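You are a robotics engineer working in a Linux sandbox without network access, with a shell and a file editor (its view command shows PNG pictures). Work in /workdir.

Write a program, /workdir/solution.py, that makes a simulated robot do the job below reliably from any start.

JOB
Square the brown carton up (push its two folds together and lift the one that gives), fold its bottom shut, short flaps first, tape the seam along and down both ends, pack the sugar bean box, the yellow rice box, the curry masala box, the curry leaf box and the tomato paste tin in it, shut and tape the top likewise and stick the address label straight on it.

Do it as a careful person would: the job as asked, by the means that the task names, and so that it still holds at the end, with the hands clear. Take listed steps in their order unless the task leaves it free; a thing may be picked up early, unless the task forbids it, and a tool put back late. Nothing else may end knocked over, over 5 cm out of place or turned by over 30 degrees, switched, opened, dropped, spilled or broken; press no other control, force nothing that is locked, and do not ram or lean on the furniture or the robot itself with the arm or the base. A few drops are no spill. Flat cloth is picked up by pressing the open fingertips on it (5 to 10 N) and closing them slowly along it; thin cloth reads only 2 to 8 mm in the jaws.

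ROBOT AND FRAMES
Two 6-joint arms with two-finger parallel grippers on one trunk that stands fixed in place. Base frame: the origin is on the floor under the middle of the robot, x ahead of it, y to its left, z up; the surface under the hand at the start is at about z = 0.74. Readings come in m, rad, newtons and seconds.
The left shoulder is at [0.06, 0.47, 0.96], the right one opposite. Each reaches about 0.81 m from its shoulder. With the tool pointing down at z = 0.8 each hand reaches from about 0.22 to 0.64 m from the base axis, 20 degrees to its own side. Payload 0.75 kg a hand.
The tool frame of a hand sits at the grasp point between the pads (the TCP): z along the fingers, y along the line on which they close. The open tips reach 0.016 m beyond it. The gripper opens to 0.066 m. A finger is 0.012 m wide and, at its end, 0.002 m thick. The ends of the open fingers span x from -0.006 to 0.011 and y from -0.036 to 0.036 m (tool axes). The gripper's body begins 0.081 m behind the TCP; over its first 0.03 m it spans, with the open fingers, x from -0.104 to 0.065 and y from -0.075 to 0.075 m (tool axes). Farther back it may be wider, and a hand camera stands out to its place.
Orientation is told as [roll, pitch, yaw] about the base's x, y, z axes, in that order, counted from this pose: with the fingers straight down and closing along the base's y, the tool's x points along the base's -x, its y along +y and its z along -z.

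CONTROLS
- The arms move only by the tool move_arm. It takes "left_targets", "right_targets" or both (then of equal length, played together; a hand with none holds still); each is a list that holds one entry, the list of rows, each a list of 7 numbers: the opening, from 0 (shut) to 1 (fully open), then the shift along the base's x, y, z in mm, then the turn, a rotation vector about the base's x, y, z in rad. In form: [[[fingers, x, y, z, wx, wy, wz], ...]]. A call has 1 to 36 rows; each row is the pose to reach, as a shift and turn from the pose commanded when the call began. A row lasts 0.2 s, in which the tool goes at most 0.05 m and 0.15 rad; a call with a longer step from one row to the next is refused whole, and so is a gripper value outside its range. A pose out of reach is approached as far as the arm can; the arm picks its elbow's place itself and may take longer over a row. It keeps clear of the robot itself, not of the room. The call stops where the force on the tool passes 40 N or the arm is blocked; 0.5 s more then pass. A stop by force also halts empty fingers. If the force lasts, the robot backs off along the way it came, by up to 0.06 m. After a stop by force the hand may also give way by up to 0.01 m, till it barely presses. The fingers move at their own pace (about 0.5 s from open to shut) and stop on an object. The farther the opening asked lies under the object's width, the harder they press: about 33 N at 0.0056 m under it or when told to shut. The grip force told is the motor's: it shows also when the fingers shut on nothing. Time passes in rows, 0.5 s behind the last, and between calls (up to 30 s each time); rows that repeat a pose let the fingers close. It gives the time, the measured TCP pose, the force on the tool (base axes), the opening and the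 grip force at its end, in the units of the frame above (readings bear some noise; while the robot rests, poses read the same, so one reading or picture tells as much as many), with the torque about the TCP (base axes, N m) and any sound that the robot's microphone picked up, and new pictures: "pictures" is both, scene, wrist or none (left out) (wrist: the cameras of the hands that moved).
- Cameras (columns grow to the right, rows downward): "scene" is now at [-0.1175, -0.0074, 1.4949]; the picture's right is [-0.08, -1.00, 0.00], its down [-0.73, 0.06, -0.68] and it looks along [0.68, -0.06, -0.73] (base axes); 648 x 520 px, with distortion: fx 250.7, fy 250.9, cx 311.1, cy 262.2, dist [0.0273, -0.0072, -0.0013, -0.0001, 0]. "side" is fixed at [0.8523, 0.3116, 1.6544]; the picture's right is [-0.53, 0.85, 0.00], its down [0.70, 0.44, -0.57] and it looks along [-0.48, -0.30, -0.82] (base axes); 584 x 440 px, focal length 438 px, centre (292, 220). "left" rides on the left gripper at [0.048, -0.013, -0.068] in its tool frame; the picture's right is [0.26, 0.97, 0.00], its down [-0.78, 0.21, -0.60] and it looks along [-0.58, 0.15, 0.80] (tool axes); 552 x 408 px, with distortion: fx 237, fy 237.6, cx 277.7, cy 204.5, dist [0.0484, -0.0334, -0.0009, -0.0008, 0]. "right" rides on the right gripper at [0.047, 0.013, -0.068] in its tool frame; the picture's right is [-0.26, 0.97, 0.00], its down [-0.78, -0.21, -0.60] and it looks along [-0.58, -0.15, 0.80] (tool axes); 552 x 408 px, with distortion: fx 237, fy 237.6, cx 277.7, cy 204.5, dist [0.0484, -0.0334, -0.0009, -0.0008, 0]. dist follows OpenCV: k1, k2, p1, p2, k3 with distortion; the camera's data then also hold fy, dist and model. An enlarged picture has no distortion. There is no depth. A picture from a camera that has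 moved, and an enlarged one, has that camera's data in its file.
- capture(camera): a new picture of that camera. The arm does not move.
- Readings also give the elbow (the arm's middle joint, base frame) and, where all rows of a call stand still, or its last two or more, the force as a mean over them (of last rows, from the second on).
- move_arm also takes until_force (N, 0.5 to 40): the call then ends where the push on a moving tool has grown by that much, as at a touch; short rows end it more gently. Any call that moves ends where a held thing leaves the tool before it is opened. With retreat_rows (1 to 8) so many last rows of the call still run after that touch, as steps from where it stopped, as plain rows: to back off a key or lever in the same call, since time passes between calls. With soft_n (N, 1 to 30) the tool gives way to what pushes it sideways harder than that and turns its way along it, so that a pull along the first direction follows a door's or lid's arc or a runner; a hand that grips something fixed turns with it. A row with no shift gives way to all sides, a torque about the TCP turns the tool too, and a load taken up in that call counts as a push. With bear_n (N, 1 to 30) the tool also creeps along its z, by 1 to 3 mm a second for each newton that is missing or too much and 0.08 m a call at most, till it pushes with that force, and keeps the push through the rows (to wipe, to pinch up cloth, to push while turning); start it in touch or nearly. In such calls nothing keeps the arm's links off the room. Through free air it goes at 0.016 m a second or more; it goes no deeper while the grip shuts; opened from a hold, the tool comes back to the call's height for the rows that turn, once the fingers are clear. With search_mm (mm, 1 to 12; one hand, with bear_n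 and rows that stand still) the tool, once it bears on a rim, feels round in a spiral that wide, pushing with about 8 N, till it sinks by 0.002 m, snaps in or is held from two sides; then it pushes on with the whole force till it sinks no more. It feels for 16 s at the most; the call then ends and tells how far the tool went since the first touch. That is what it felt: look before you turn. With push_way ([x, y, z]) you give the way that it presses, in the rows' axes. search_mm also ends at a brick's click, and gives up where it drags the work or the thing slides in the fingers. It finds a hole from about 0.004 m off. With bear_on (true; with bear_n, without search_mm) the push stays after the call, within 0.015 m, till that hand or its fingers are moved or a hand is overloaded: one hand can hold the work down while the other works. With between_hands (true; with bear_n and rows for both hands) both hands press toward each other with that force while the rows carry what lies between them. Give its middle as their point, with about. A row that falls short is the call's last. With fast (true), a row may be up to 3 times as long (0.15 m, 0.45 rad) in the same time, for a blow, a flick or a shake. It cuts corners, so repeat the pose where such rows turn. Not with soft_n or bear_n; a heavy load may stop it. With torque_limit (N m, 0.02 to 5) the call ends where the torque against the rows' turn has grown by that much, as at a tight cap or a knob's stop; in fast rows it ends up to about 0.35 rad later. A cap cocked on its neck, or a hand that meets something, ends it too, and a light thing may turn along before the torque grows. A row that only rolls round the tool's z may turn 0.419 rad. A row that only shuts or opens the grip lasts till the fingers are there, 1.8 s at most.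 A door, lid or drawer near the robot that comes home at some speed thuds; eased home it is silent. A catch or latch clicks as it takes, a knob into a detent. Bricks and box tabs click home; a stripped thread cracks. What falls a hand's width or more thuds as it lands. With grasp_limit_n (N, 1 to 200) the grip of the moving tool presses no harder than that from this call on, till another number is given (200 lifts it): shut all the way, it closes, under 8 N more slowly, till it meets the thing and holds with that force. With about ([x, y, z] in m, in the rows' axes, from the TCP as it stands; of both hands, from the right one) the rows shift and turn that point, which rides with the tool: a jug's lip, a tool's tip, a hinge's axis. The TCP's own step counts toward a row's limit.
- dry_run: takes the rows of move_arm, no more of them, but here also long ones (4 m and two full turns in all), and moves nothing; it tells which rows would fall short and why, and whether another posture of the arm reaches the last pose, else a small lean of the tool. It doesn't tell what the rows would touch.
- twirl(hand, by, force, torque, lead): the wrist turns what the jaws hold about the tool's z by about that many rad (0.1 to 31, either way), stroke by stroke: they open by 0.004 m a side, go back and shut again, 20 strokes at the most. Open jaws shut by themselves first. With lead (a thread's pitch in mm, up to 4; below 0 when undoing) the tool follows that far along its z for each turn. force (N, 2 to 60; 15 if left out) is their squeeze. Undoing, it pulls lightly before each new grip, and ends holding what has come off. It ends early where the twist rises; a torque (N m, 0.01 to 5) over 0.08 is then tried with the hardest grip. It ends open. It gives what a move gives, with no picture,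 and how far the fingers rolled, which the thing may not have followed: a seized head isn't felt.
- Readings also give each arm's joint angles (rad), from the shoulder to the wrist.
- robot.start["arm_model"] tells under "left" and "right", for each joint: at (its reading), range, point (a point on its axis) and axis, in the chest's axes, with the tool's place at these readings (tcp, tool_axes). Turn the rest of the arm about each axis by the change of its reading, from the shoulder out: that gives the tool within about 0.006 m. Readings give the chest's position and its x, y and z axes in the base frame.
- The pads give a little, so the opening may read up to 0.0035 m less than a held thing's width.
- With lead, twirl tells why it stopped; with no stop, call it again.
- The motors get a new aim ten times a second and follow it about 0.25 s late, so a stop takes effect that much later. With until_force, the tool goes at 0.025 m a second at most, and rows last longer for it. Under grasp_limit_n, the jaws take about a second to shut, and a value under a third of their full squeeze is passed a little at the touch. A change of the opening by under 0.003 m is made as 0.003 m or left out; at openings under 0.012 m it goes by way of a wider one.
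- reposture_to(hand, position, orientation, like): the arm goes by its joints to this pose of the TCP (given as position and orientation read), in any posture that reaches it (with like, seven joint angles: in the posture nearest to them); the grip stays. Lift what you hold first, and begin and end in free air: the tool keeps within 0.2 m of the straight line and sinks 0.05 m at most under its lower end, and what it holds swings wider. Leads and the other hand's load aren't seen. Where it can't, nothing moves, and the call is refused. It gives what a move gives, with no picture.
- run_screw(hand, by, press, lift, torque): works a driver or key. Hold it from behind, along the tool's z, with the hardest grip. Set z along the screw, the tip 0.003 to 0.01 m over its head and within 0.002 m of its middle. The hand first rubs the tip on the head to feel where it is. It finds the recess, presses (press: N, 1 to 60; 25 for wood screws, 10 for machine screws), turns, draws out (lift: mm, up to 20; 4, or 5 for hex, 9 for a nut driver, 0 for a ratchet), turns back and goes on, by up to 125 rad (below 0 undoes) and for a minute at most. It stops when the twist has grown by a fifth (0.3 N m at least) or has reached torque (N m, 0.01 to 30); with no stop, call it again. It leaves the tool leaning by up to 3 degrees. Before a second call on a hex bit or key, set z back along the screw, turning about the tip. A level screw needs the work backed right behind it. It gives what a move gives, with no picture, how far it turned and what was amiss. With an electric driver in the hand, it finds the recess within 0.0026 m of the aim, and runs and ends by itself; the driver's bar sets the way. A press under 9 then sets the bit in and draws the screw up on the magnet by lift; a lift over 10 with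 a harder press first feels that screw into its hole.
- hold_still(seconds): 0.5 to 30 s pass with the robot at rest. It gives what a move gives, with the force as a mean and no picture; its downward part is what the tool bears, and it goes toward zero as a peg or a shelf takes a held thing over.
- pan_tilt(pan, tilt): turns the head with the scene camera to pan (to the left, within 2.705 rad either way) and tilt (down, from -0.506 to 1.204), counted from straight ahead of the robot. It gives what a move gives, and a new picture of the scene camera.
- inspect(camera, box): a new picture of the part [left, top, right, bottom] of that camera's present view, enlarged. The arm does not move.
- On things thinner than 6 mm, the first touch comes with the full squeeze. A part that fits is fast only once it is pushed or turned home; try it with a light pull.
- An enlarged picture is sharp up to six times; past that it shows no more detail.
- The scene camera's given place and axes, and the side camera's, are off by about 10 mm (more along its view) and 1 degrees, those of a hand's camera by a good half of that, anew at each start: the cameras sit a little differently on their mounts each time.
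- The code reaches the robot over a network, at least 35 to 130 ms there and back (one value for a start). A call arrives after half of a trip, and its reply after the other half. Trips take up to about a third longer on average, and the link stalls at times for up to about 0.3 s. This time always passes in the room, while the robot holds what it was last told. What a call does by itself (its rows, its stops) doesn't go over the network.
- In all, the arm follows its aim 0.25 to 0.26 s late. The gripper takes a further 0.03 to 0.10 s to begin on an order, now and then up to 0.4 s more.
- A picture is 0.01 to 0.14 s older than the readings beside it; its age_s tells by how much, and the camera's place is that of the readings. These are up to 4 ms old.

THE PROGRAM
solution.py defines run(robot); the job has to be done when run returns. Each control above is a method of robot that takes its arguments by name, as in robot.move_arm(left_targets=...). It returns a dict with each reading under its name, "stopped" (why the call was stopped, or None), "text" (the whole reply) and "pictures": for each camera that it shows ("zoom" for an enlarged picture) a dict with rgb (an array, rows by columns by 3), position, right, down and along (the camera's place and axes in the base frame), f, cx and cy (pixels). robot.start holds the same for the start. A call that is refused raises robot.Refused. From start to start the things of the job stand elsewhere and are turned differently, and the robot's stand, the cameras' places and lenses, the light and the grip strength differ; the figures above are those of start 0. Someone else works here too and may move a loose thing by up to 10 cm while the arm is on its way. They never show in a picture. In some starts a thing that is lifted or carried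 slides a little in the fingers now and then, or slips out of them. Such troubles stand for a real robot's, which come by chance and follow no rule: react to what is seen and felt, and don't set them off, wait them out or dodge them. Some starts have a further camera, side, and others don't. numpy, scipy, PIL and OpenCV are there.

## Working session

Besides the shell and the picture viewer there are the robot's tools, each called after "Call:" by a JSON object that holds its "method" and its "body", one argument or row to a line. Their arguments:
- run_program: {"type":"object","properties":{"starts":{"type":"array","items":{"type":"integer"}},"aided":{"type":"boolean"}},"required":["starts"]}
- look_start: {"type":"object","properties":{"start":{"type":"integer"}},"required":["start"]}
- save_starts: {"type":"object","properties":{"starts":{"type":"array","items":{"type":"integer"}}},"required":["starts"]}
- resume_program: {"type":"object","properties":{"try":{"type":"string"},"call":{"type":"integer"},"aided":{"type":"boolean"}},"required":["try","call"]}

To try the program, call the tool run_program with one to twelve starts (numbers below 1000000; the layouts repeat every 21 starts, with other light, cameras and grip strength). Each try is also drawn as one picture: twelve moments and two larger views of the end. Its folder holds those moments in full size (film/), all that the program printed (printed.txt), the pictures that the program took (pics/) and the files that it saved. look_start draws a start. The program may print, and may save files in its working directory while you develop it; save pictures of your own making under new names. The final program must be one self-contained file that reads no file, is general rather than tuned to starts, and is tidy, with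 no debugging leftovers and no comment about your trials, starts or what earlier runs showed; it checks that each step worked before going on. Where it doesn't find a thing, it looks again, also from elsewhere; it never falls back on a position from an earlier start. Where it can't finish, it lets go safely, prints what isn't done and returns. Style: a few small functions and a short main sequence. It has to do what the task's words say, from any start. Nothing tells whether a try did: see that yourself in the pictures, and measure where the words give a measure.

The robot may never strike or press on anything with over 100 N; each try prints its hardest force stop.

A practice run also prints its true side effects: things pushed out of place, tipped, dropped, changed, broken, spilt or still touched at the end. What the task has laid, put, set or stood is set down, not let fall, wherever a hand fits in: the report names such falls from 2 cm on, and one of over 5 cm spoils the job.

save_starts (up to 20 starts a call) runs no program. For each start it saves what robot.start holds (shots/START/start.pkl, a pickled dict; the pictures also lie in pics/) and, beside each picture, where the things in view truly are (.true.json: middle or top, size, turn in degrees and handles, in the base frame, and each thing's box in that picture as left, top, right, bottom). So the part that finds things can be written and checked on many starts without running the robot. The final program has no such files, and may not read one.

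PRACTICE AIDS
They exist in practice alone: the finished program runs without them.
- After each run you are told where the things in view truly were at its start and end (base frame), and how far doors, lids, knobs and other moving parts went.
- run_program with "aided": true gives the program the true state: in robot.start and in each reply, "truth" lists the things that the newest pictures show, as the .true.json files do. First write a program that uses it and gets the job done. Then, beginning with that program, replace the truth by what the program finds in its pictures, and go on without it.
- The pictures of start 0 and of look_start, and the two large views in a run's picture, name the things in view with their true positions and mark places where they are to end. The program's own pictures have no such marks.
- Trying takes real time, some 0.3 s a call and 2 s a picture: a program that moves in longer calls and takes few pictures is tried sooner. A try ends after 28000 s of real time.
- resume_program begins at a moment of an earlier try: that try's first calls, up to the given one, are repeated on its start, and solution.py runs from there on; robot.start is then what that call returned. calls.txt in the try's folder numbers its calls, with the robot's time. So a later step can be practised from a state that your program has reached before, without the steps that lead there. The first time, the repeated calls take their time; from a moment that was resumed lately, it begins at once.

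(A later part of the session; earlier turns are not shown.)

```bash
cd /workdir && cat dev/vision.py dev/eyes.py
```

```text
# ---------------------------------------------------------------- pictures

class View:
    """An undistorted picture and the pose of its camera."""

    def __init__(self, picture):
        self.f, self.centre = picture['f'], vec(picture['cx'], picture['cy'])
        self.position = vec(*picture['position'])
        self.axes = np.column_stack([picture['right'], picture['down'], picture['along']])
        self.rgb = np.float32(picture['rgb'])
        self.size = vec(*self.rgb.shape[1::-1])
        if 'dist' in picture:
            cx, cy = self.centre - 0.5
            lens, ideal = (vec([self.f, 0, cx], [0, fy, cy], [0, 0, 1]) for fy in (picture.get('fy', self.f), self.f))
            self.rgb = cv2.undistort(self.rgb, lens, vec(*picture['dist']), None, ideal)

    def balance(self, white):
        """Hue, saturation and brightness, with the given colour as grey of brightness 1."""
        smooth = cv2.GaussianBlur(self.rgb, (0, 0), 0.8) / np.float32(white)
        self.hue, self.saturation, self.value = cv2.split(cv2.cvtColor(smooth, cv2.COLOR_RGB2HSV))
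        return self

    def placed(self, position, axes):
        view = copy.copy(self)
        view.position, view.axes = position, axes
        return view

    def project(self, points):
        d = (points - self.position) @ self.axes
        return self.centre + self.f * d[..., :2] / np.maximum(d[..., 2:], 0.01)

    def on_level(self, pixels, z):
        xy = (np.asarray(pixels, float) - self.centre) / self.f
        ray = xy @ self.axes[:, :2].T + self.axes[:, 2]
        return self.position + ray * (z - self.position[2]) / np.minimum(ray[..., 2:], -0.01)

    def scale(self, point):
        """Pixels to the metre at a point."""
        return self.f / max((point - self.position) @ self.axes[:, 2], 0.03)

    def shows(self, pixels, border=3):
        return ((pixels > border) & (pixels < self.size - border)).all(-1)

    def colour(self, hue, within, saturation, most=1.0, value=0.2):
        return ((np.abs(wrap(self.hue - hue, 360)) < within) & (self.saturation > saturation)
                & (self.saturation <= most) & (self.value > value))

    def robot(self):
        return (self.value < 0.47) & (self.saturation < 0.25)


def sample(image, pixels):
    grid = np.float32(pixels).reshape(-1, pixels.shape[-2], 2) - np.float32(0.5)
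    values = cv2.remap(np.float32(image), grid[..., 0], grid[..., 1], cv2.INTER_LINEAR)
    return values.reshape(pixels.shape[:-1] + image.shape[2:])


def table_grid(step):
    x, y = np.meshgrid(np.arange(0.1, 0.76, step), np.arange(-0.7, 0.7, step), indexing='ij')
    return np.stack([x, y, np.full_like(x, TABLE)], -1)


def table_colour(views):
    grid = table_grid(0.01)[20:52, 20:125].reshape(-1, 3)
    c = np.concatenate([sample(v.rgb, v.project(grid))[v.shows(v.project(grid))] for v in views]) + 1
    grey = c[np.ptp(c, axis=1) < 0.3 * c.max(1)]
    return np.median(grey[grey.max(1) >= np.percentile(grey.max(1), 30)], 0)


def morph(mask, operation, pixels):
    size = 2 * max(int(round(pixels / 2)), 1) + 1
    return cv2.morphologyEx(np.uint8(mask), operation, cv2.getStructuringElement(cv2.MORPH_ELLIPSE, (size, size)))


def blobs(mask):
    """Outlines of the mask's patches, the largest first."""
    found = cv2.findContours(np.uint8(mask), cv2.RETR_EXTERNAL, cv2.CHAIN_APPROX_NONE)[0]
    return sorted(found, key=cv2.contourArea, reverse=True)


def hull(pixels):
    return cv2.convexHull(np.float32(pixels).clip(-9999, 9999))[:, 0]


def painted(view, parts):
    mask = np.zeros(view.rgb.shape[:2], np.uint8)
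    for part in parts:
        cv2.fillConvexPoly(mask, np.int32(16 * hull(view.project(part)) - 8), 1, shift=4)
    return mask


def outline(view, parts):
    """Points on the outline of a shape made of convex parts, as weights of its corners, and their outward normals."""
    pixels = view.project(np.concatenate(parts))
    edges, first = [], 0
    for part in parts:
        ring = first + cv2.convexHull(np.float32(pixels[first:first + len(part)]), returnPoints=False).ravel()
        edges += zip(ring, np.roll(ring, -1))
        first += len(part)
    step = np.clip(np.ptp(pixels, axis=0).max() / 50, 1.5, 7)
    weights, normals = [], []
    for i, j in edges:
        d = pixels[j] - pixels[i]
        count = min(int(round(norm(d) / step)), 200)
        for t in (np.arange(count) + 0.5) / max(count, 1):
            weights.append(np.bincount([i, j], [1 - t, t], len(pixels)))
            normals.append(unit([d[1], -d[0]]))
    weights, normals = np.reshape(weights, (-1, len(pixels))), np.reshape(normals, (-1, 2))
    at = view.project(weights @ np.concatenate(parts))
    free = view.shows(at) & (sample(painted(view, parts), at + 3 * normals) < 0.1)
    return weights[free], normals[free]


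def match(view, mask, parts, reach):
    """For points of the shape's outline, the nearest edge of the mask; also how many points are not hidden."""
    weights, normals = outline(view, parts)
    if len(weights) == 0:
        return weights, normals, normals, 0
    corners = np.concatenate(parts)
    at = view.project(weights @ corners)
    span = max(int(reach * view.scale(corners.mean(0))), 3)
    steps = np.arange(-span, span + 1.0)
    line = at[:, None] + steps[:, None] * normals[:, None]
    inside = sample(mask, line) > 0.5
    hidden = (sample(morph(view.robot(), cv2.MORPH_DILATE, 6), line) > 0) | ~view.shows(line)
    cost = np.where(inside[:, :-1] & ~inside[:, 1:] & ~hidden[:, 1:], np.abs(steps[:-1] + 0.5), np.inf)
    i = np.flatnonzero(np.isfinite(cost.min(1)))
    if len(i) == 0:
        return weights[i], normals[i], normals[i], np.sum(~hidden[:, span])
    edge = line[i, cost.argmin(1)[i]]
    near = np.arange(-2.5, 4)
    change = (np.diff(sample(view.rgb, edge[:, None] + near[:, None] * normals[i, None]), axis=1) ** 2).sum(2) + 1
    edge = edge + normals[i] * (change @ (near[:-1] + 0.5) / change.sum(1))[:, None]
    return weights[i], normals[i], edge, np.sum(~hidden[:, span])


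def fit(views, masks, shape, guess, spread, reaches=(0.03, 0.015, 0.008, 0.004), place=None):
    """Numbers for which the shape's outline lies on the edges of the masks, and the share of it that does.

    With place, the numbers also set the cameras' poses."""
    x = guess = vec(*guess)
    seen = place or (lambda _: views)

    def misses(x):
        corners = np.concatenate(shape(x))
        return np.concatenate([((v.project(weights @ corners) - edge) * normals).sum(1) / s
                               for v, s, (weights, normals, edge, _) in zip(seen(x), scales, matches)])

    for reach in reaches:
        scales = [v.scale(np.concatenate(shape(x)).mean(0)) for v in seen(x)]
        matches = [match(v, mask, shape(x), reach) for v, mask in zip(seen(x), masks)]
        for _ in range(4):
            miss = misses(x)
            slope = np.column_stack([(misses(x + 1e-3 * d) - miss) / 1e-3 for d in np.diag(spread)])
            weight = 1 / (1 + (miss / (reach / 4)) ** 2) / (reach / 2) ** 2
            x = x - spread * np.linalg.solve(slope.T * weight @ slope + np.eye(len(x)),
                                             slope.T * weight @ miss + (x - guess) / spread)
    return x, np.sum(np.abs(misses(x)) < reaches[-1] / 2) / max(sum(m[3] for m in matches), 30)


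# ---------------------------------------------------------------- shapes

def heading(yaw):
    return vec(np.cos(yaw), np.sin(yaw), 0)


def block(xs, ys, zs):
    return vec(*[(x, y, z) for x in xs for y in ys for z in zs])


def drum(x, y, radius, zs):
    return vec(*[vec(x, y, z) + radius * heading(a) for a in np.arange(24) * np.pi / 12 for z in zs])


def on_table(parts, pose):
    """The parts of a shape at a pose (x, y, yaw) on the table."""
    return [part @ about_z(pose[2]).T + vec(pose[0], pose[1], TABLE) for part in parts]


def card_mask(view):
    return morph(view.colour(33, 11, 0.24, 0.58, 0.3), cv2.MORPH_CLOSE, view.f / 45)


LENGTH, WIDTH, WALL, FLAP, CARD = 0.24, 0.17, 0.10, 0.085, 0.0035
LYING, STANDING, ON_END = np.column_stack([X, Z, -Y]), np.eye(3), np.column_stack([Z, Y, -X])
OPEN, SHUT = np.zeros(4), np.full(4, np.pi / 2)


def carton(pose, stance, walls=np.pi / 2, upper=OPEN, lower=OPEN):
    """The carton's twelve panels; the flaps' angles go round from the end that its yaw points to."""
    a, b = LENGTH / 2 * X, WIDTH / 2 * heading(walls)
    corners = [a - b, a + b, b - a, -a - b, a - b]
    parts = []
    for k, (p, q) in enumerate(zip(corners, corners[1:])):
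        along, half = unit(q - p), norm(q - p) / 2
        out = vec(along[1], -along[0], 0)
        parts.append((p + q) / 2 + block((-half, half), (0, CARD), (-WALL / 2, WALL / 2)) @ [along, out, Z])
        for up, angle in ((Z, upper[k]), (-Z, lower[k])):
            c, s = np.cos(angle), np.sin(angle)
            flap = block((0.003 - half, half - 0.003), (0, CARD), (0, FLAP)) @ [along, c * out + s * up, c * up - s * out]
            parts.append((p + q) / 2 + up * (0.0512 if k % 2 else 0.048) + flap)
    parts = np.array(parts) @ stance.T
    return on_table(parts - parts[..., 2].min() * Z, pose)


def flat(pose):
    return carton(pose, LYING, np.radians(2))


def tube(pose):
    return carton(pose, LYING, pose[3])


def find_flat(view):
    """Pose of the flat carton: the best place for its rectangle on a plan of the table."""
    grid = table_grid(0.005)
    plan = sample(card_mask(view), view.project(grid))
    x, y = np.meshgrid(*[np.arange(-52, 53) * 0.005] * 2, indexing='ij')
    best = (0,)
    for yaw in np.radians(np.arange(-180, 0, 3)):
        c, s = heading(yaw)[:2]
        cover = cv2.filter2D(plan, -1, np.float32((np.abs(c * x + s * y) < 0.206) & (np.abs(c * y - s * x) < 0.136)),
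                             borderType=cv2.BORDER_CONSTANT)
        best = max(best, (cover.max(), *grid.reshape(-1, 3)[cover.argmax(), :2], yaw))
    return vec(*best[1:])


class Thing:
    """A loose thing, known by its size and main colour."""

    def __init__(self, name, size, colour, bridge=0.026):
        self.name, self.size, self.colour, self.bridge = name, vec(*size), colour, bridge
        self.round = size[0] == size[1]

    def shape(self, pose, view, floor=0.0):
        """The coloured part: a whole box, or the side of a tin that faces the camera."""
        length, width, height = self.size
        if not self.round:
            return on_table([block((-length / 2, length / 2), (-width / 2, width / 2), (floor, floor + height))], pose)
        to = view.position[:2] - pose[:2]
        angles = np.linspace(-0.95, 0.95, 9) * np.arccos(min(width / 2 / norm(to), 0.9))
        return on_table([vec(*[0.49 * width * heading(a) + (floor + z) * Z for a in pair for z in (0.003, height - 0.003)])
                         for pair in zip(angles, angles[1:])], (*pose[:2], np.arctan2(to[1], to[0])))

    def mask(self, view, at):
        scale = view.scale(at)
        return morph(morph(view.colour(*self.colour), cv2.MORPH_CLOSE, self.bridge * scale), cv2.MORPH_OPEN, 0.002 * scale)

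    def track(self, view, pose, floor=0.0):
        """Its pose (x, y, yaw) if it lies about where it is expected, else None."""
        mask, expected = self.mask(view, vec(*pose[:2], TABLE + floor)), painted(view, self.shape(pose, view, floor))
        if not self.round:
            patches = [cv2.fillConvexPoly(np.zeros_like(mask), np.int32(hull(blob)), 1) for blob in blobs(mask)[:12]]
            mask = max(patches, key=lambda patch: np.sum(patch & expected), default=mask)
        pose, support = fit([view], [mask], lambda x: self.shape(x, view, floor), pose, vec(0.02, 0.02, 0.3), (0.012, 0.008, 0.005))
        self.dbg = support
        return pose if support > 0.45 else None

    def find(self, view, near, within, floor=0.0):
        """Pose of the patch of its colour that is most like it, or None."""
        near = vec(*near[:2], TABLE + floor + self.size[2] / 2)
        best = (0.6, None)
        for blob in blobs(self.mask(view, near))[:12]:
            ring = hull(blob + 0.5)
            middle = view.on_level((ring.min(0) + ring.max(0)) / 2, near[2])
            if not 0.1 < middle[0] < 0.76 or norm(middle - near) > within:
                continue
            for yaw in np.radians(np.arange(0, 10 if self.round else 180, 10)):
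                model = hull(view.project(np.concatenate(self.shape(vec(*middle[:2], yaw), view, floor))))
                shift = (ring.min(0) + ring.max(0) - model.min(0) - model.max(0)) / 2
                common = cv2.intersectConvexConvex(ring, model + shift)[0]
                score = common / (cv2.contourArea(ring) + cv2.contourArea(model) - common)
                if score > best[0]:
                    best = (score, vec(*view.on_level(view.project(middle) + shift, near[2])[:2], yaw))
        return None if best[1] is None else self.track(view, best[1], floor)


RED = (2, 11, 0.4)
SUGAR = Thing('sugar bean box', (0.11, 0.056, 0.042), RED)
RICE = Thing('yellow rice box', (0.11, 0.056, 0.042), (220, 28, 0.2))
MASALA = Thing('curry masala box', (0.085, 0.05, 0.03), (24, 11, 0.62))
LEAF = Thing('curry leaf box', (0.08, 0.046, 0.028), (110, 38, 0.22))
TIN = Thing('tomato paste tin', (0.054, 0.054, 0.038), RED, bridge=0.012)
GOODS = (SUGAR, RICE, MASALA, LEAF, TIN)
SPOT = vec(0.362, -0.045, TABLE)


HANDLE = Thing('tape gun', (0.128, 0.019, 0.03), RED, bridge=0)
GUN_LEVEL = 0.029
GUN_RED = [block((-0.064, 0.064), (-0.0093, 0.0093), (-0.0147, 0.0147)), drum(0.124, 0.027, 0.0372, (0.024,))]


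def find_gun(view):
    """Pose of the lying tape gun, from its handle and the hub of its roll, or None."""
    handle = HANDLE.find(view, vec(0.4, -0.4), 0.35, GUN_LEVEL - 0.015)
    if handle is None:
        return None
    parts = [part + GUN_LEVEL * Z for part in GUN_RED]
    fits = [fit([view], [view.colour(*RED)], lambda x: on_table(parts, x), handle + vec(0, 0, about), vec(0.02, 0.02, 0.2),
                (0.02, 0.01, 0.005, 0.004)) for about in (0, np.pi)]
    pose, support = max(fits, key=lambda f: f[1])
    return pose if support > 0.5 else None


LABEL = Thing('address label', (0.114, 0.076, 0.001), (0, 181, -1, 0.25, 1.3), bridge=0.012)
FEEDER_TOP = 0.0745


def find_label(view):
    """Pose of the label on its feeder, heading away from its free end, or None."""
    pose = LABEL.find(view, vec(0.58, 0.28), 0.25, FEEDER_TOP)
    return None if pose is None else vec(*pose[:2], wrap(pose[2], np.pi))


# ---------------------------------------------------------------- looking

class Eyes:
    """The cameras, with their true places as far as they are known."""

    def __init__(self, rig):
        self.rig = rig
        self.whole = View(rig.robot.start['pictures']['scene'])
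        self.white = {'scene': table_colour([self.whole])}
        self.fix = {name: np.zeros(6) for name in ('scene', 'left', 'right')}
        self.mount = {}
        for arm in rig.arms:
            view = View(rig.robot.start['pictures'][arm.name])
            self.mount[arm.name] = (arm.read_R.T @ (view.position - arm.read_p), arm.read_R.T @ view.axes)

    def on_head(self, view, fix):
        return view.placed(view.position + fix[:3], turn(fix[3:]) @ view.axes)

    def on_hand(self, view, name, p, R, fix):
        position, axes = self.mount[name]
        return view.placed(p + R @ (position + fix[:3]), R @ turn(fix[3:]) @ axes)

    def scene(self, at=SPOT, half=0.3):
        """The scene camera's view, enlarged to so many metres either side of a point."""
        whole = self.on_head(self.whole, self.fix['scene'])
        middle, reach = whole.project(at), half * whole.scale(at) * whole.size / whole.size[0]
        box = np.r_[np.maximum(middle - reach, 0), np.minimum(middle + reach, whole.size)]
        view = View(self.rig.call('inspect', camera='scene', box=[int(b) for b in box])['pictures']['zoom'])
        return self.on_head(view, self.fix['scene']).balance(self.white['scene'])

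    def hand(self, arm):
        view = View(self.rig.call('capture', camera=arm.name)['pictures'][arm.name])
        view = self.on_hand(view, arm.name, arm.p, arm.R, self.fix[arm.name])
        return view.balance(self.white[arm.name]) if arm.name in self.white else view

    def aimed(self, arm, target, along, distance, up):
        """The tool pose at which the hand's camera looks at a point."""
        position, axes = self.mount[arm.name]
        R = tool(along, -up) @ axes.T
        return target - distance * unit(along) - R @ position, R


def park(rig, *arms):
    for arm in arms or rig.arms:
        p = vec(0.33, -0.42 * arm.side, 1.05)
        if norm(arm.aim_p - p) > 0.001:
            rig.anchor(arm, p, DOWN, joints_for(arm.side, p, DOWN))


def survey(rig, eyes, arm, middle, dice, count=12):
    """Pictures of the flat carton from varied postures of one arm, each with its joint readings."""
    postures = []
    for _ in range(20000):
        along = heading(dice.uniform(0, 2 * np.pi)) * dice.uniform(0, 1.3) - Z
        p, R = eyes.aimed(arm, middle + vec(*dice.uniform(-0.05, 0.05, 2), 0), along, dice.uniform(0.27, 0.38), dice.randn(3))
        q = joints_for(arm.side, p, R)
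        if len(postures) >= count / 2:
            q = wrap(q * [1, 1, 1, 1, -1, 1] + [0, 0, 0, np.pi, 0, np.pi])
        if arm.margin(q) > 0.15 and all(0.15 < at[0] < 0.52 and at[1] * arm.side < 0.15 and at[2] > 0.95
                                        for at in (p, p - 0.2 * R[:, 2])):
            postures.append(q)
        if len(postures) == count:
            break
    shots = []
    while postures:
        q = postures.pop(int(np.argmin([norm(q - arm.q) for q in postures])))
        try:
            rig.assume(arm, q)
        except rig.robot.Refused:
            continue
        shots.append((eyes.hand(arm), arm, arm.q - arm.offset))
    park(rig, arm)
    white = eyes.white.setdefault(arm.name, table_colour([view for view, _, _ in shots]))
    return [(view.balance(white), arm, q) for view, arm, q in shots]


def locate_flat(eyes):
    view = eyes.scene(half=0.5)
    guess = find_flat(view)
    view = eyes.scene(vec(*guess[:2], TABLE), 0.3)
    return fit([view], [card_mask(view)], flat, guess, vec(0.03, 0.03, 0.1))[0], view


def calibrate(rig, eyes):
    """Find the joints' and cameras' true zero from views of the flat carton."""
    dice = np.random.RandomState(0)
    for _ in range(3):
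        pose, scene = locate_flat(eyes)
        shots = [shot for arm in rig.arms for shot in survey(rig, eyes, arm, vec(*pose[:2], TABLE), dice)]
        if norm((locate_flat(eyes)[0] - pose) * [1, 1, 0.2]) > 0.003:
            continue

        def place(x):
            fix = dict(zip(rig.arms, x[9:].reshape(2, 12)))
            return [eyes.on_head(scene, x[3:9])] + [
                eyes.on_hand(view, arm.name, *chain(arm.side, q + fix[arm][:6])[:2], fix[arm][6:]) for view, arm, q in shots]

        views = [scene] + [view for view, _, _ in shots]
        spread = np.r_[0.03, 0.03, 0.1, [0.012] * 3, [0.02] * 3, ([0.04] * 6 + [0.005] * 3 + [0.008] * 3) * 2]
        x, support = fit(views, [card_mask(v) for v in views], flat, np.r_[pose, np.zeros(30)],
                         spread, (0.08, 0.05, 0.03, 0.015, 0.008, 0.004, 0.003), place)
        log('calibration', round(support, 2), len(shots), x[:3])
        if support > 0.5:
            eyes.fix['scene'] = x[3:9]
            for arm, fix in zip(rig.arms, x[9:].reshape(2, 12)):
                arm.rezero(fix[:6])
                eyes.fix[arm.name] = fix[6:]
            return
    raise Failed('the flat carton was not seen well enough')


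def locate(eyes, shape, guess, spread):
    """Fit a shape of the carton to the scene camera's view."""
    view = eyes.scene(np.concatenate(shape(guess)).mean(0), 0.3)
    x, support = fit([view], [card_mask(view)], shape, guess, spread, (0.06, 0.03, 0.015, 0.008, 0.004))
    draw(view, f'fit{eyes.rig.n:03d}', shape(x)); eyes.rig.keep(view, 'box', x=x); log('locate', x[:2].round(4), np.degrees(x[2:]).round(1), round(support, 2)); eyes.rig.ang()
    return x, support
```

```bash
cd /workdir && cat dev/job.py dev/job2.py
```

```text
# ---------------------------------------------------------------- the carton

def camera_up(along, closing, up=Z):
    """Of the two tool postures for these directions, the one with the hand's camera on the given side."""
    return min((tool(along, s * closing) for s in (1, -1)), key=lambda R: R[:, 0] @ up)


def by_tip(tip, R, x=0.005):
    """The tool pose that puts the fingertips at a point; x picks a place across their 12 mm."""
    return tip - R @ vec(x, 0, 0.0165), R


def lag(arm, way):
    """How far the arm is held back in a direction; it presses with about 1.2 N for each millimetre."""
    return (arm.aim_p - arm.p) @ way


def nail(arm, at, u, lean=18):
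    """The pose that sets the edge of the shut fingertips against a fold of the lying carton."""
    n = np.cross(Z, u)
    return by_tip(at, camera_up(rot(n, arm.side * lean) @ -Z, n, arm.side * u), 0.011)


def push_folds(rig, eyes, push, higher):
    """Push on both folds of the flat carton, just where its layers meet; gives its pose."""
    for _ in range(4):
        pose = locate_flat(eyes)[0]
        u = heading(pose[2])
        fold = dict(zip(rig.arms, on_table([vec(-0.205, -0.02, 0), vec(0.205, -0.02, 0)], pose)))

        def beside(arm, out, up):
            return nail(arm, fold[arm] + arm.side * out * u + up * Z, u)

        for a in rig.arms:
            rig.reach(a, [beside(a, -0.03, 0.06), beside(a, 0, 0)], 0, height=0.95)
        if norm((locate_flat(eyes)[0] - pose) * [1, 1, 0.2]) < 0.005:
            break
        park(rig)
    rig.move({rig.left: [beside(rig.left, *at) for at in ((-0.03, 0.017), (0.024, 0.017), (0.009, 0.014))],
              rig.right: [beside(rig.right, 0.009, up) for up in (0.06, 0.03, 0.012)]}, speed=0.06)
    rig.move({a: [beside(a, 0.009, 0)] for a in rig.arms}, speed=0.03)
    rig.show('down')
    level = {rig.left: rig.left.p[2] + 0.0003, rig.right: rig.right.p[2] + 0.0052 + higher}
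    rig.move({a: [(vec(*a.aim_p[:2], level[a] + 0.002),), (vec(*a.aim_p[:2], level[a]),)] for a in rig.arms}, speed=0.03)
    rig.settle(*rig.arms, within=0.0007)
    for _ in range(12):
        held = np.mean([lag(a, -a.side * u) for a in rig.arms])
        log(round(held, 4), [float(round(a.p[2] - level[a], 4)) for a in rig.arms], rig.left.force, rig.right.force)
        if held > push - 0.001:
            break
        step = min(push - held + 0.001, 0.004 if held < 0.005 else 0.008)
        rig.move({a: [(a.aim_p - a.side * u * step + (level[a] - a.p[2]) * Z,)] for a in rig.arms}, speed=0.03)
    rig.show('push')
    return pose


def square_up(rig, eyes):
    """Push the folds together, lift the right one and bend the walls past square, so that they spring back to it."""
    left, right = rig.arms
    for push, higher in ((0.014, 0), (0.018, 0.0015)):
        pose = push_folds(rig, eyes, push, higher)
        u = heading(pose[2])
        start = {a: a.p + a.R @ vec(0.011, 0, 0.0165) for a in rig.arms}

        def slope(degrees):
            return u * np.cos(np.radians(degrees)) + Z * np.sin(np.radians(degrees))

        def pushing(d):
            slide = np.interp(d, (25, 85), (0, 0.05)) * u
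            stop = np.interp(d, (30, 85), (0, 0.02)) * slope(d) + np.interp(d, (2, 15, 40), (push, push, 0.003)) * u
            press = np.interp(d, (2, 15, 40, 70, 85, 135), (push, push, 0.005, 0.006, 0.009, 0.008))
            corner = WIDTH * (slope(d) - slope(2)) - press * slope(np.interp(d, (0, 60, 85, 135), (0, 30, 75, 120)))
            return {left: nail(left, start[left] + slide + stop + 0.002 * Z, u, np.interp(d, (15, 85), (18, 33))),
                    right: nail(right, start[right] + slide + corner, u)}

        def bend(arms, *angles, speed=0.06):
            return rig.move({a: [pushing(d)[a] for d in angles] for a in arms}, speed=speed, spin=0.4)

        for d in (6, 10, 15): bend(rig.arms, d, speed=0.03); rig.snap(); rig.ang()
        bend(rig.arms, 22, speed=0.03)
        rig.show('22')
        x, support = locate(eyes, tube, np.r_[pose - np.r_[0.006 * u[:2], 0], np.radians(22)], vec(0.01, 0.02, 0.1, 0.2))
        if x[3] > np.radians(17) and support > 0.35:
            break
        rig.move({a: [(a.aim_p + 0.022 * a.side * u,), (a.aim_p + 0.022 * a.side * u + 0.06 * Z,)] for a in rig.arms}, speed=0.05)
        park(rig)
    else:
        raise Failed('the carton did not open')
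    bend(rig.arms, *np.linspace(30, 87, 8))
    rig.show('87'); rig.snap(); rig.ang()
    rig.shift(left, 0.08 * Z - 0.09 * u)
    park(rig, left)
    bend([right], *np.linspace(94, 135, 6))
    rig.show('135', right); rig.snap(); rig.ang()
    rig.call('hold_still', seconds=12)
    bend([right], *np.linspace(128, 100, 4))
    rig.shift(right, 0.06 * Z + 0.03 * u, speed=0.08)
    park(rig, right)
    return locate(eyes, tube, np.r_[pose[:2] - 0.04 * u[:2], pose[2], np.pi / 2], vec(0.03, 0.04, 0.15, 0.3))[0]


def stand_up(rig, pose):
    """Pinch the short bottom flaps of the lying carton, stand it on its top flaps and turn it to the working place."""
    left, right = rig.arms
    centre, u = vec(*pose[:2], TABLE + 0.0885), heading(pose[2])
    n = np.cross(Z, u)
    stand = vec(np.clip(centre[0] - 0.07, 0.285, 0.345), SPOT[1] + 0.02, TABLE)

    def carried(arm, share, clear, twist=0):
        Q = rot(Z, (-90 - np.degrees(pose[2])) * share + twist) @ rot(u, -90 * share)
        middle = centre + (stand - centre) * share + (SPOT - stand) * twist / TWIST
        middle[2] = TABLE + clear + 0.136 * np.sin(share * np.pi / 2) + 0.0885 * np.cos(share * np.pi / 2)
        return middle + Q @ (arm.side * u * (LENGTH + CARD) / 2 - 0.114 * n + height * Z), Q @ R

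    def ways():
        steps = [(0, 0)] + [(s, 0.055 - 0.04 * s) for s in np.linspace(0, 1, 7)] + [(1, 0)]
        lift = {a: [(carried(a, 0, 0)[0] - 0.06 * R[:, 2], R)] + [carried(a, *s) for s in steps] for a in rig.arms}
        return lift, [carried(left, 1, 0, t) for t in np.linspace(0, TWIST, 10)]

    for pitch, height in ((33, 0.035), (26, 0.035), (20, 0.03), (14, 0.025), (8, 0.02)):
        R = camera_up(rot(u, -pitch) @ n, u)
        lift, twist = ways()
        if min(left.posture(lift[left] + twist)[1], right.posture(lift[right])[1]) > 0.1:
            break
    log('pitch', pitch, round(left.posture(lift[left] + twist)[1],2), round(right.posture(lift[right])[1],2))
    rig.reach(left, lift[left] + twist, 0.6)
    rig.reach(right, lift[right], 0.6)
    rig.move({a: lift[a][1:2] for a in rig.arms}, speed=0.06, free=True)
    rig.settle(*rig.arms)
    rig.move({a: [(None, None, 0)] for a in rig.arms}, hold=4)
    rig.show('pinch')
    rig.move({a: lift[a][2:] for a in rig.arms}, speed=0.1, spin=0.5)
    rig.show('stood')
    let_go(rig, right)
    park(rig, right)
    rig.move({left: twist}, speed=0.1, spin=0.5)
    let_go(rig, left)
    park(rig, left)


def let_go(rig, arm):
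    """Open the fingers and draw them up off a flap."""
    rig.go(arm, grip=0.5, hold=2)
    rig.go(arm, arm.aim_p + 0.06 * Z, tool(-Z, arm.aim_R[:, 1]), speed=0.08)


TWIST = 70


class Box:
    """Where the standing carton is: the middle of its rim, and its axes towards the near end and the left side."""

    def __init__(self, pose, height):
        self.pose, self.top = pose, vec(*pose[:2], TABLE + height)
        self.m = heading(pose[2])
        self.w = np.cross(self.m, Z)

    def at(self, along, across=0.0, up=0.0):
        return self.top + along * self.m + across * self.w + up * Z


class Flap:
    """A flap of the standing carton: a point of its hinge, the outward way, and the tool's axes for each of its angles."""

    def __init__(self, hinge, out, axes, rest=0):
        self.hinge, self.out, self.axes, self.rest = hinge, out, axes, rest

    def pose(self, degrees, off=0.005):
        t, r = np.radians(degrees), np.interp(degrees, (55, 100), (0.07, 0.045))
        return by_tip(self.hinge + r * (Z * np.cos(t) - self.out * np.sin(t)) + off * (self.out * np.cos(t) + Z * np.sin(t)),
                      self.axes(degrees), 0)


def fold(rig, flaps, angle, seconds=0):
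    """Fold flaps in, each with the shut fingers of one hand, and hold them."""
    ways = {arm: [flap.pose(flap.rest, 0.03)] + [flap.pose(a) for a in np.linspace(flap.rest, angle, 12)] for arm, flap in flaps.items()}
    for arm, way in ways.items():
        rig.reach(arm, way, 0, height=flaps[arm].hinge[2] + 0.13)
    rig.move(ways, speed=0.08)
    rig.snap('scene'); rig.ang('held'); rig.show('', *flaps)
    if seconds:
        rig.call('hold_still', seconds=seconds)


def release(rig, flaps, angle):
    rig.move({arm: [flap.pose(a) for a in np.linspace(angle, 30, 6)] + [(flap.pose(0)[0] + 0.04 * Z,)]
              for arm, flap in flaps.items()}, speed=0.1)


def far_flap(box, across=0.0):
    def axes(angle):
        lean = np.interp(angle, (0, 45, 90), (0.2, 0.33, 0.25)) * box.m - np.interp(angle, (0, 15, 45), (0.35, 0.3, 0)) * box.w
        return camera_up(-Z - lean, box.w, -box.m)

    return Flap(box.at(-LENGTH / 2, across, -0.004), -box.m, axes)


def long_flap(box, arm, along=0.0, rest=0):
    out = -arm.side * box.w
    return Flap(box.at(along) + WIDTH / 2 * out, out, lambda _: camera_up(-Z - 0.8 * out, box.m, out), rest)


def fold_short(rig, box):
    """Bend both short flaps far in, so that they spring back to level."""
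    near = Flap(box.at(LENGTH / 2, 0, -0.004), box.m, lambda a: camera_up(-Z - np.interp(a, (60, 130), (0.5, 0.1)) * box.m, box.w, box.m))
    flaps = {rig.left: near, rig.right: far_flap(box)}
    fold(rig, flaps, 162, 8)
    release(rig, flaps, 162)


def fold_long(rig, box):
    flaps = {arm: long_flap(box, arm) for arm in rig.arms}
    fold(rig, flaps, 93, 8)
    release(rig, flaps, 93)


def fold_top(rig, box, splay):
    """Shut the packed carton. The goods leave only the far flap room to be bent far in, so one hand always holds."""
    left, right = rig.arms
    far = far_flap(box, 0.015)
    near = Flap(box.at(LENGTH / 2, 0.028, -0.004), box.m,
                lambda a: camera_up(-Z - np.interp(a, (40, 90), (0.5, 0.2)) * box.m - 0.18 * box.w, box.m, -box.w))
    flaps = {arm: long_flap(box, arm, -0.02, rest) for arm, rest in zip(rig.arms, splay)}
    fold(rig, {left: near, right: far}, 95)
    rig.shift(left, -0.024 * Z, speed=0.04)
    rig.move({right: [far.pose(a) for a in np.linspace(105, 162, 6)]}, speed=0.08)
    rig.snap(); rig.ang('far'); rig.show()
    rig.call('hold_still', seconds=8)
    release(rig, {right: far}, 162)
    fold(rig, {right: flaps[right]}, 93)
    rig.shift(right, -0.014 * Z, speed=0.04); rig.snap(); rig.ang('right'); rig.show()
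    rig.shift(left, 0.12 * Z, speed=0.1)
    fold(rig, {left: flaps[left]}, 96, 8)
    release(rig, {left: flaps[left]}, 96)
    hold_shut(rig, box)
    rig.snap(); rig.ang('shut')
    rig.shift(right, 0.08 * Z - 0.06 * box.w, speed=0.1)
    park(rig, right)


# ---------------------------------------------------------------- taping

ROLLER = vec(0.232, -0.036, 0.003)
CARRY = vec(0.2, -0.45, 2.3, 0, 0.5, -2.6)


class Gun:
    """The tape gun in the right hand. Its axes: along the handle, towards the roll, and up as it lies."""

    def __init__(self, rig, eyes):
        self.rig, self.eyes, self.arm, self.home = rig, eyes, rig.right, None

    def tool_pose(self, origin, axes):
        R = axes @ self.axes.T
        return origin - R @ self.origin, R

    def upright(self, roller, m, lean):
        """The tool pose for a place of the roller, with the handle leaning towards m."""
        axes = rot(np.cross(Z, m), lean) @ np.column_stack([-Z, -m, np.cross(Z, m)])
        return self.tool_pose(roller - axes @ ROLLER, axes)

    def lying(self, pose):
        """The hand's pose on the lying gun and its posture above it, from which the wrist can turn the gun upright."""
        origin, axes = vec(*pose[:2], TABLE + GUN_LEVEL), about_z(pose[2])
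        for tilt in (0, 3, -3, 6, -6, 9, -9, 12, -12):
            p, R = self.tool_pose(origin, rot(axes[:, 0], tilt) @ axes)
            q, margin = self.arm.posture([(p + 0.05 * Z, R), (p, R)], lambda q: q[3] + q[5] < 0)
            if margin > 0.07:
                return p, R, q
        raise Failed('the tape gun is out of reach')

    def take(self, pose):
        """Grip the handle leaning, so that it comes to rest against the palm."""
        rig, arm = self.rig, self.arm
        self.axes = tool(rot(Y, -44) @ -Z, -Y).T
        self.origin = self.axes @ vec(-0.04, 0, 0.006)
        p, R, q = self.lying(pose)
        rig.go(arm, grip=0.8)
        rig.assume(arm, CARRY)
        rig.assume(arm, q)
        rig.go(arm, p, R, speed=0.08, free=True)
        rig.settle(arm)
        rig.go(arm, grip=0, hold=4)
        rig.show('shut', arm)
        self.home = pose if self.home is None else self.home
        arm.load = (4.0, self.origin + self.axes @ vec(0.11, 0.005, 0))
        rig.shift(arm, 0.05 * Z, speed=0.06)
        rig.sweep(arm, CARRY)
        self.origin, self.axes = rot(Y, -5) @ self.origin, rot(Y, -5) @ self.axes

    def measure(self):
        """See how the gun has settled in the fingers."""
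        arm = self.arm

        def held(x):
            return turn(x[3:]) @ self.origin + x[:3], turn(x[3:]) @ self.axes

        def shape(x):
            origin, axes = held(x)
            return [arm.p + (origin + part @ axes.T) @ arm.R.T for part in GUN_RED]

        view = self.eyes.scene(np.concatenate(shape(np.zeros(6))).mean(0), 0.2)
        x, support = fit([view], [view.colour(*RED, value=0.15)], shape, np.zeros(6), vec(0.004, 0.002, 0.004, 0.01, 0.1, 0.01),
                         (0.025, 0.012, 0.006, 0.004))
        draw(view, f'fit{self.rig.n:03d}', shape(x)); self.rig.keep(view, 'gun', p=arm.p, R=arm.R, origin=self.origin, axes=self.axes); log('gun', (x[:3] * 1000).round(1), np.degrees(x[3:]).round(1), round(support, 2))
        self.origin, self.axes = held(x)
        return support

    def put_back(self):
        rig, arm = self.rig, self.arm
        p, R, q = self.lying(self.home)
        rig.sweep(arm, CARRY)
        rig.sweep(arm, q)
        rig.go(arm, p + 0.012 * Z, speed=0.06, free=True)
        rig.settle(arm)
        rig.snap(); rig.thing('gun'); rig.show('over', arm)
        rig.go(arm, p - 0.003 * Z, speed=0.03)
        arm.load = (0.0, np.zeros(3))
        rig.go(arm, p)
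        rig.snap(); rig.thing('gun'); rig.show('down', arm)
        rig.go(arm, grip=0.8, hold=2)
        rig.shift(arm, 0.06 * Z, speed=0.08)
        park(rig, arm)


def hold_shut(rig, box):
    """Press both long flaps down near the near end, with one open finger on each."""
    p, R = by_tip(box.at(0.08), camera_up(-Z - 0.3 * box.m, box.w, box.m), 0)
    rig.reach(rig.left, [(p + 0.08 * Z, R), (p, R)], 1.0, height=p[2] + 0.09)
    rig.go(rig.left, p - 0.014 * Z, speed=0.05)
    rig.show('hold', rig.left)


def tape_seam(rig, box, gun):
    """Roll the tape up the far wall, along the seam and down the near wall, and cut it."""
    left, right = rig.arms

    def way(*points):
        return [gun.upright(box.at(along - 0.122, 0, up + 0.0025), box.m, lean) for along, up, lean in points]

    def roll(*points):
        for pt in points:
            rig.move({right: way(pt)}, speed=0.04, spin=0.4, hold=1); B = np.array([box.m, box.w, Z])
            log(rig.n, pt, (B @ (right.p + right.R @ (gun.origin + gun.axes @ ROLLER) - box.at(pt[0] - .122, 0, pt[1] + .0025)) * 1000).round(), (B @ right.force).round())

    start = (-0.04, -0.048, 3)
    p, R_up = way(start)[0]
    beside = vec(p[0] - 0.05, p[1] - 0.17, max(p[2] + 0.04, 1.08))
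    rig.sweep(right, joints_for(right.side, beside, R_up))
    gun.measure()
    rig.move({right: way(start)}, speed=0.1, free=True)
    rig.settle(right)
    gun.measure()
    roll((-0.016, -0.048, 3), (0.012, -0.048, 3), (0.012, -0.012, 3), (0.012, -0.001, 5), (0.014, 0.002, 8),
         (0.03, -0.006, 10), (0.08, -0.006, 10))
    pin, R = by_tip(box.at(-0.03, 0.058, 0.0025), camera_up(-Z - 0.4 * box.w - 0.1 * box.m, box.m, box.w), 0)
    rig.shift(left, 0.05 * Z, speed=0.06)
    rig.shift(left, 0.2 * box.w + 0.04 * Z)
    rig.glide(left, pin + 0.06 * Z + 0.17 * box.w + 0.08 * box.m, R)
    roll((0.16, -0.006, 15), (0.23, -0.006, 25))
    rig.go(left, pin + 0.03 * Z, free=True)
    rig.go(left, pin - 0.016 * Z, speed=0.05)
    roll((0.255, -0.004, 25), (0.27, -0.004, 30), (0.272, -0.008, 45), (0.262, -0.02, 50), (0.246, -0.02, 50),
         (0.231, -0.022, 50), (0.231, -0.045, 50), (0.231, -0.068, 50), (0.231, -0.068, 44), (0.234, -0.068, 38), (0.238, -0.068, 32), (0.29, -0.055, 35), (0.31, 0.03, 50))
    rig.move({left: [(left.aim_p + 0.06 * Z,)], right: [(right.aim_p + 0.06 * Z,)]}, speed=0.08)
    park(rig, left)
    rig.go(right, vec(0.36, -0.28, 1.17), R_up)
```

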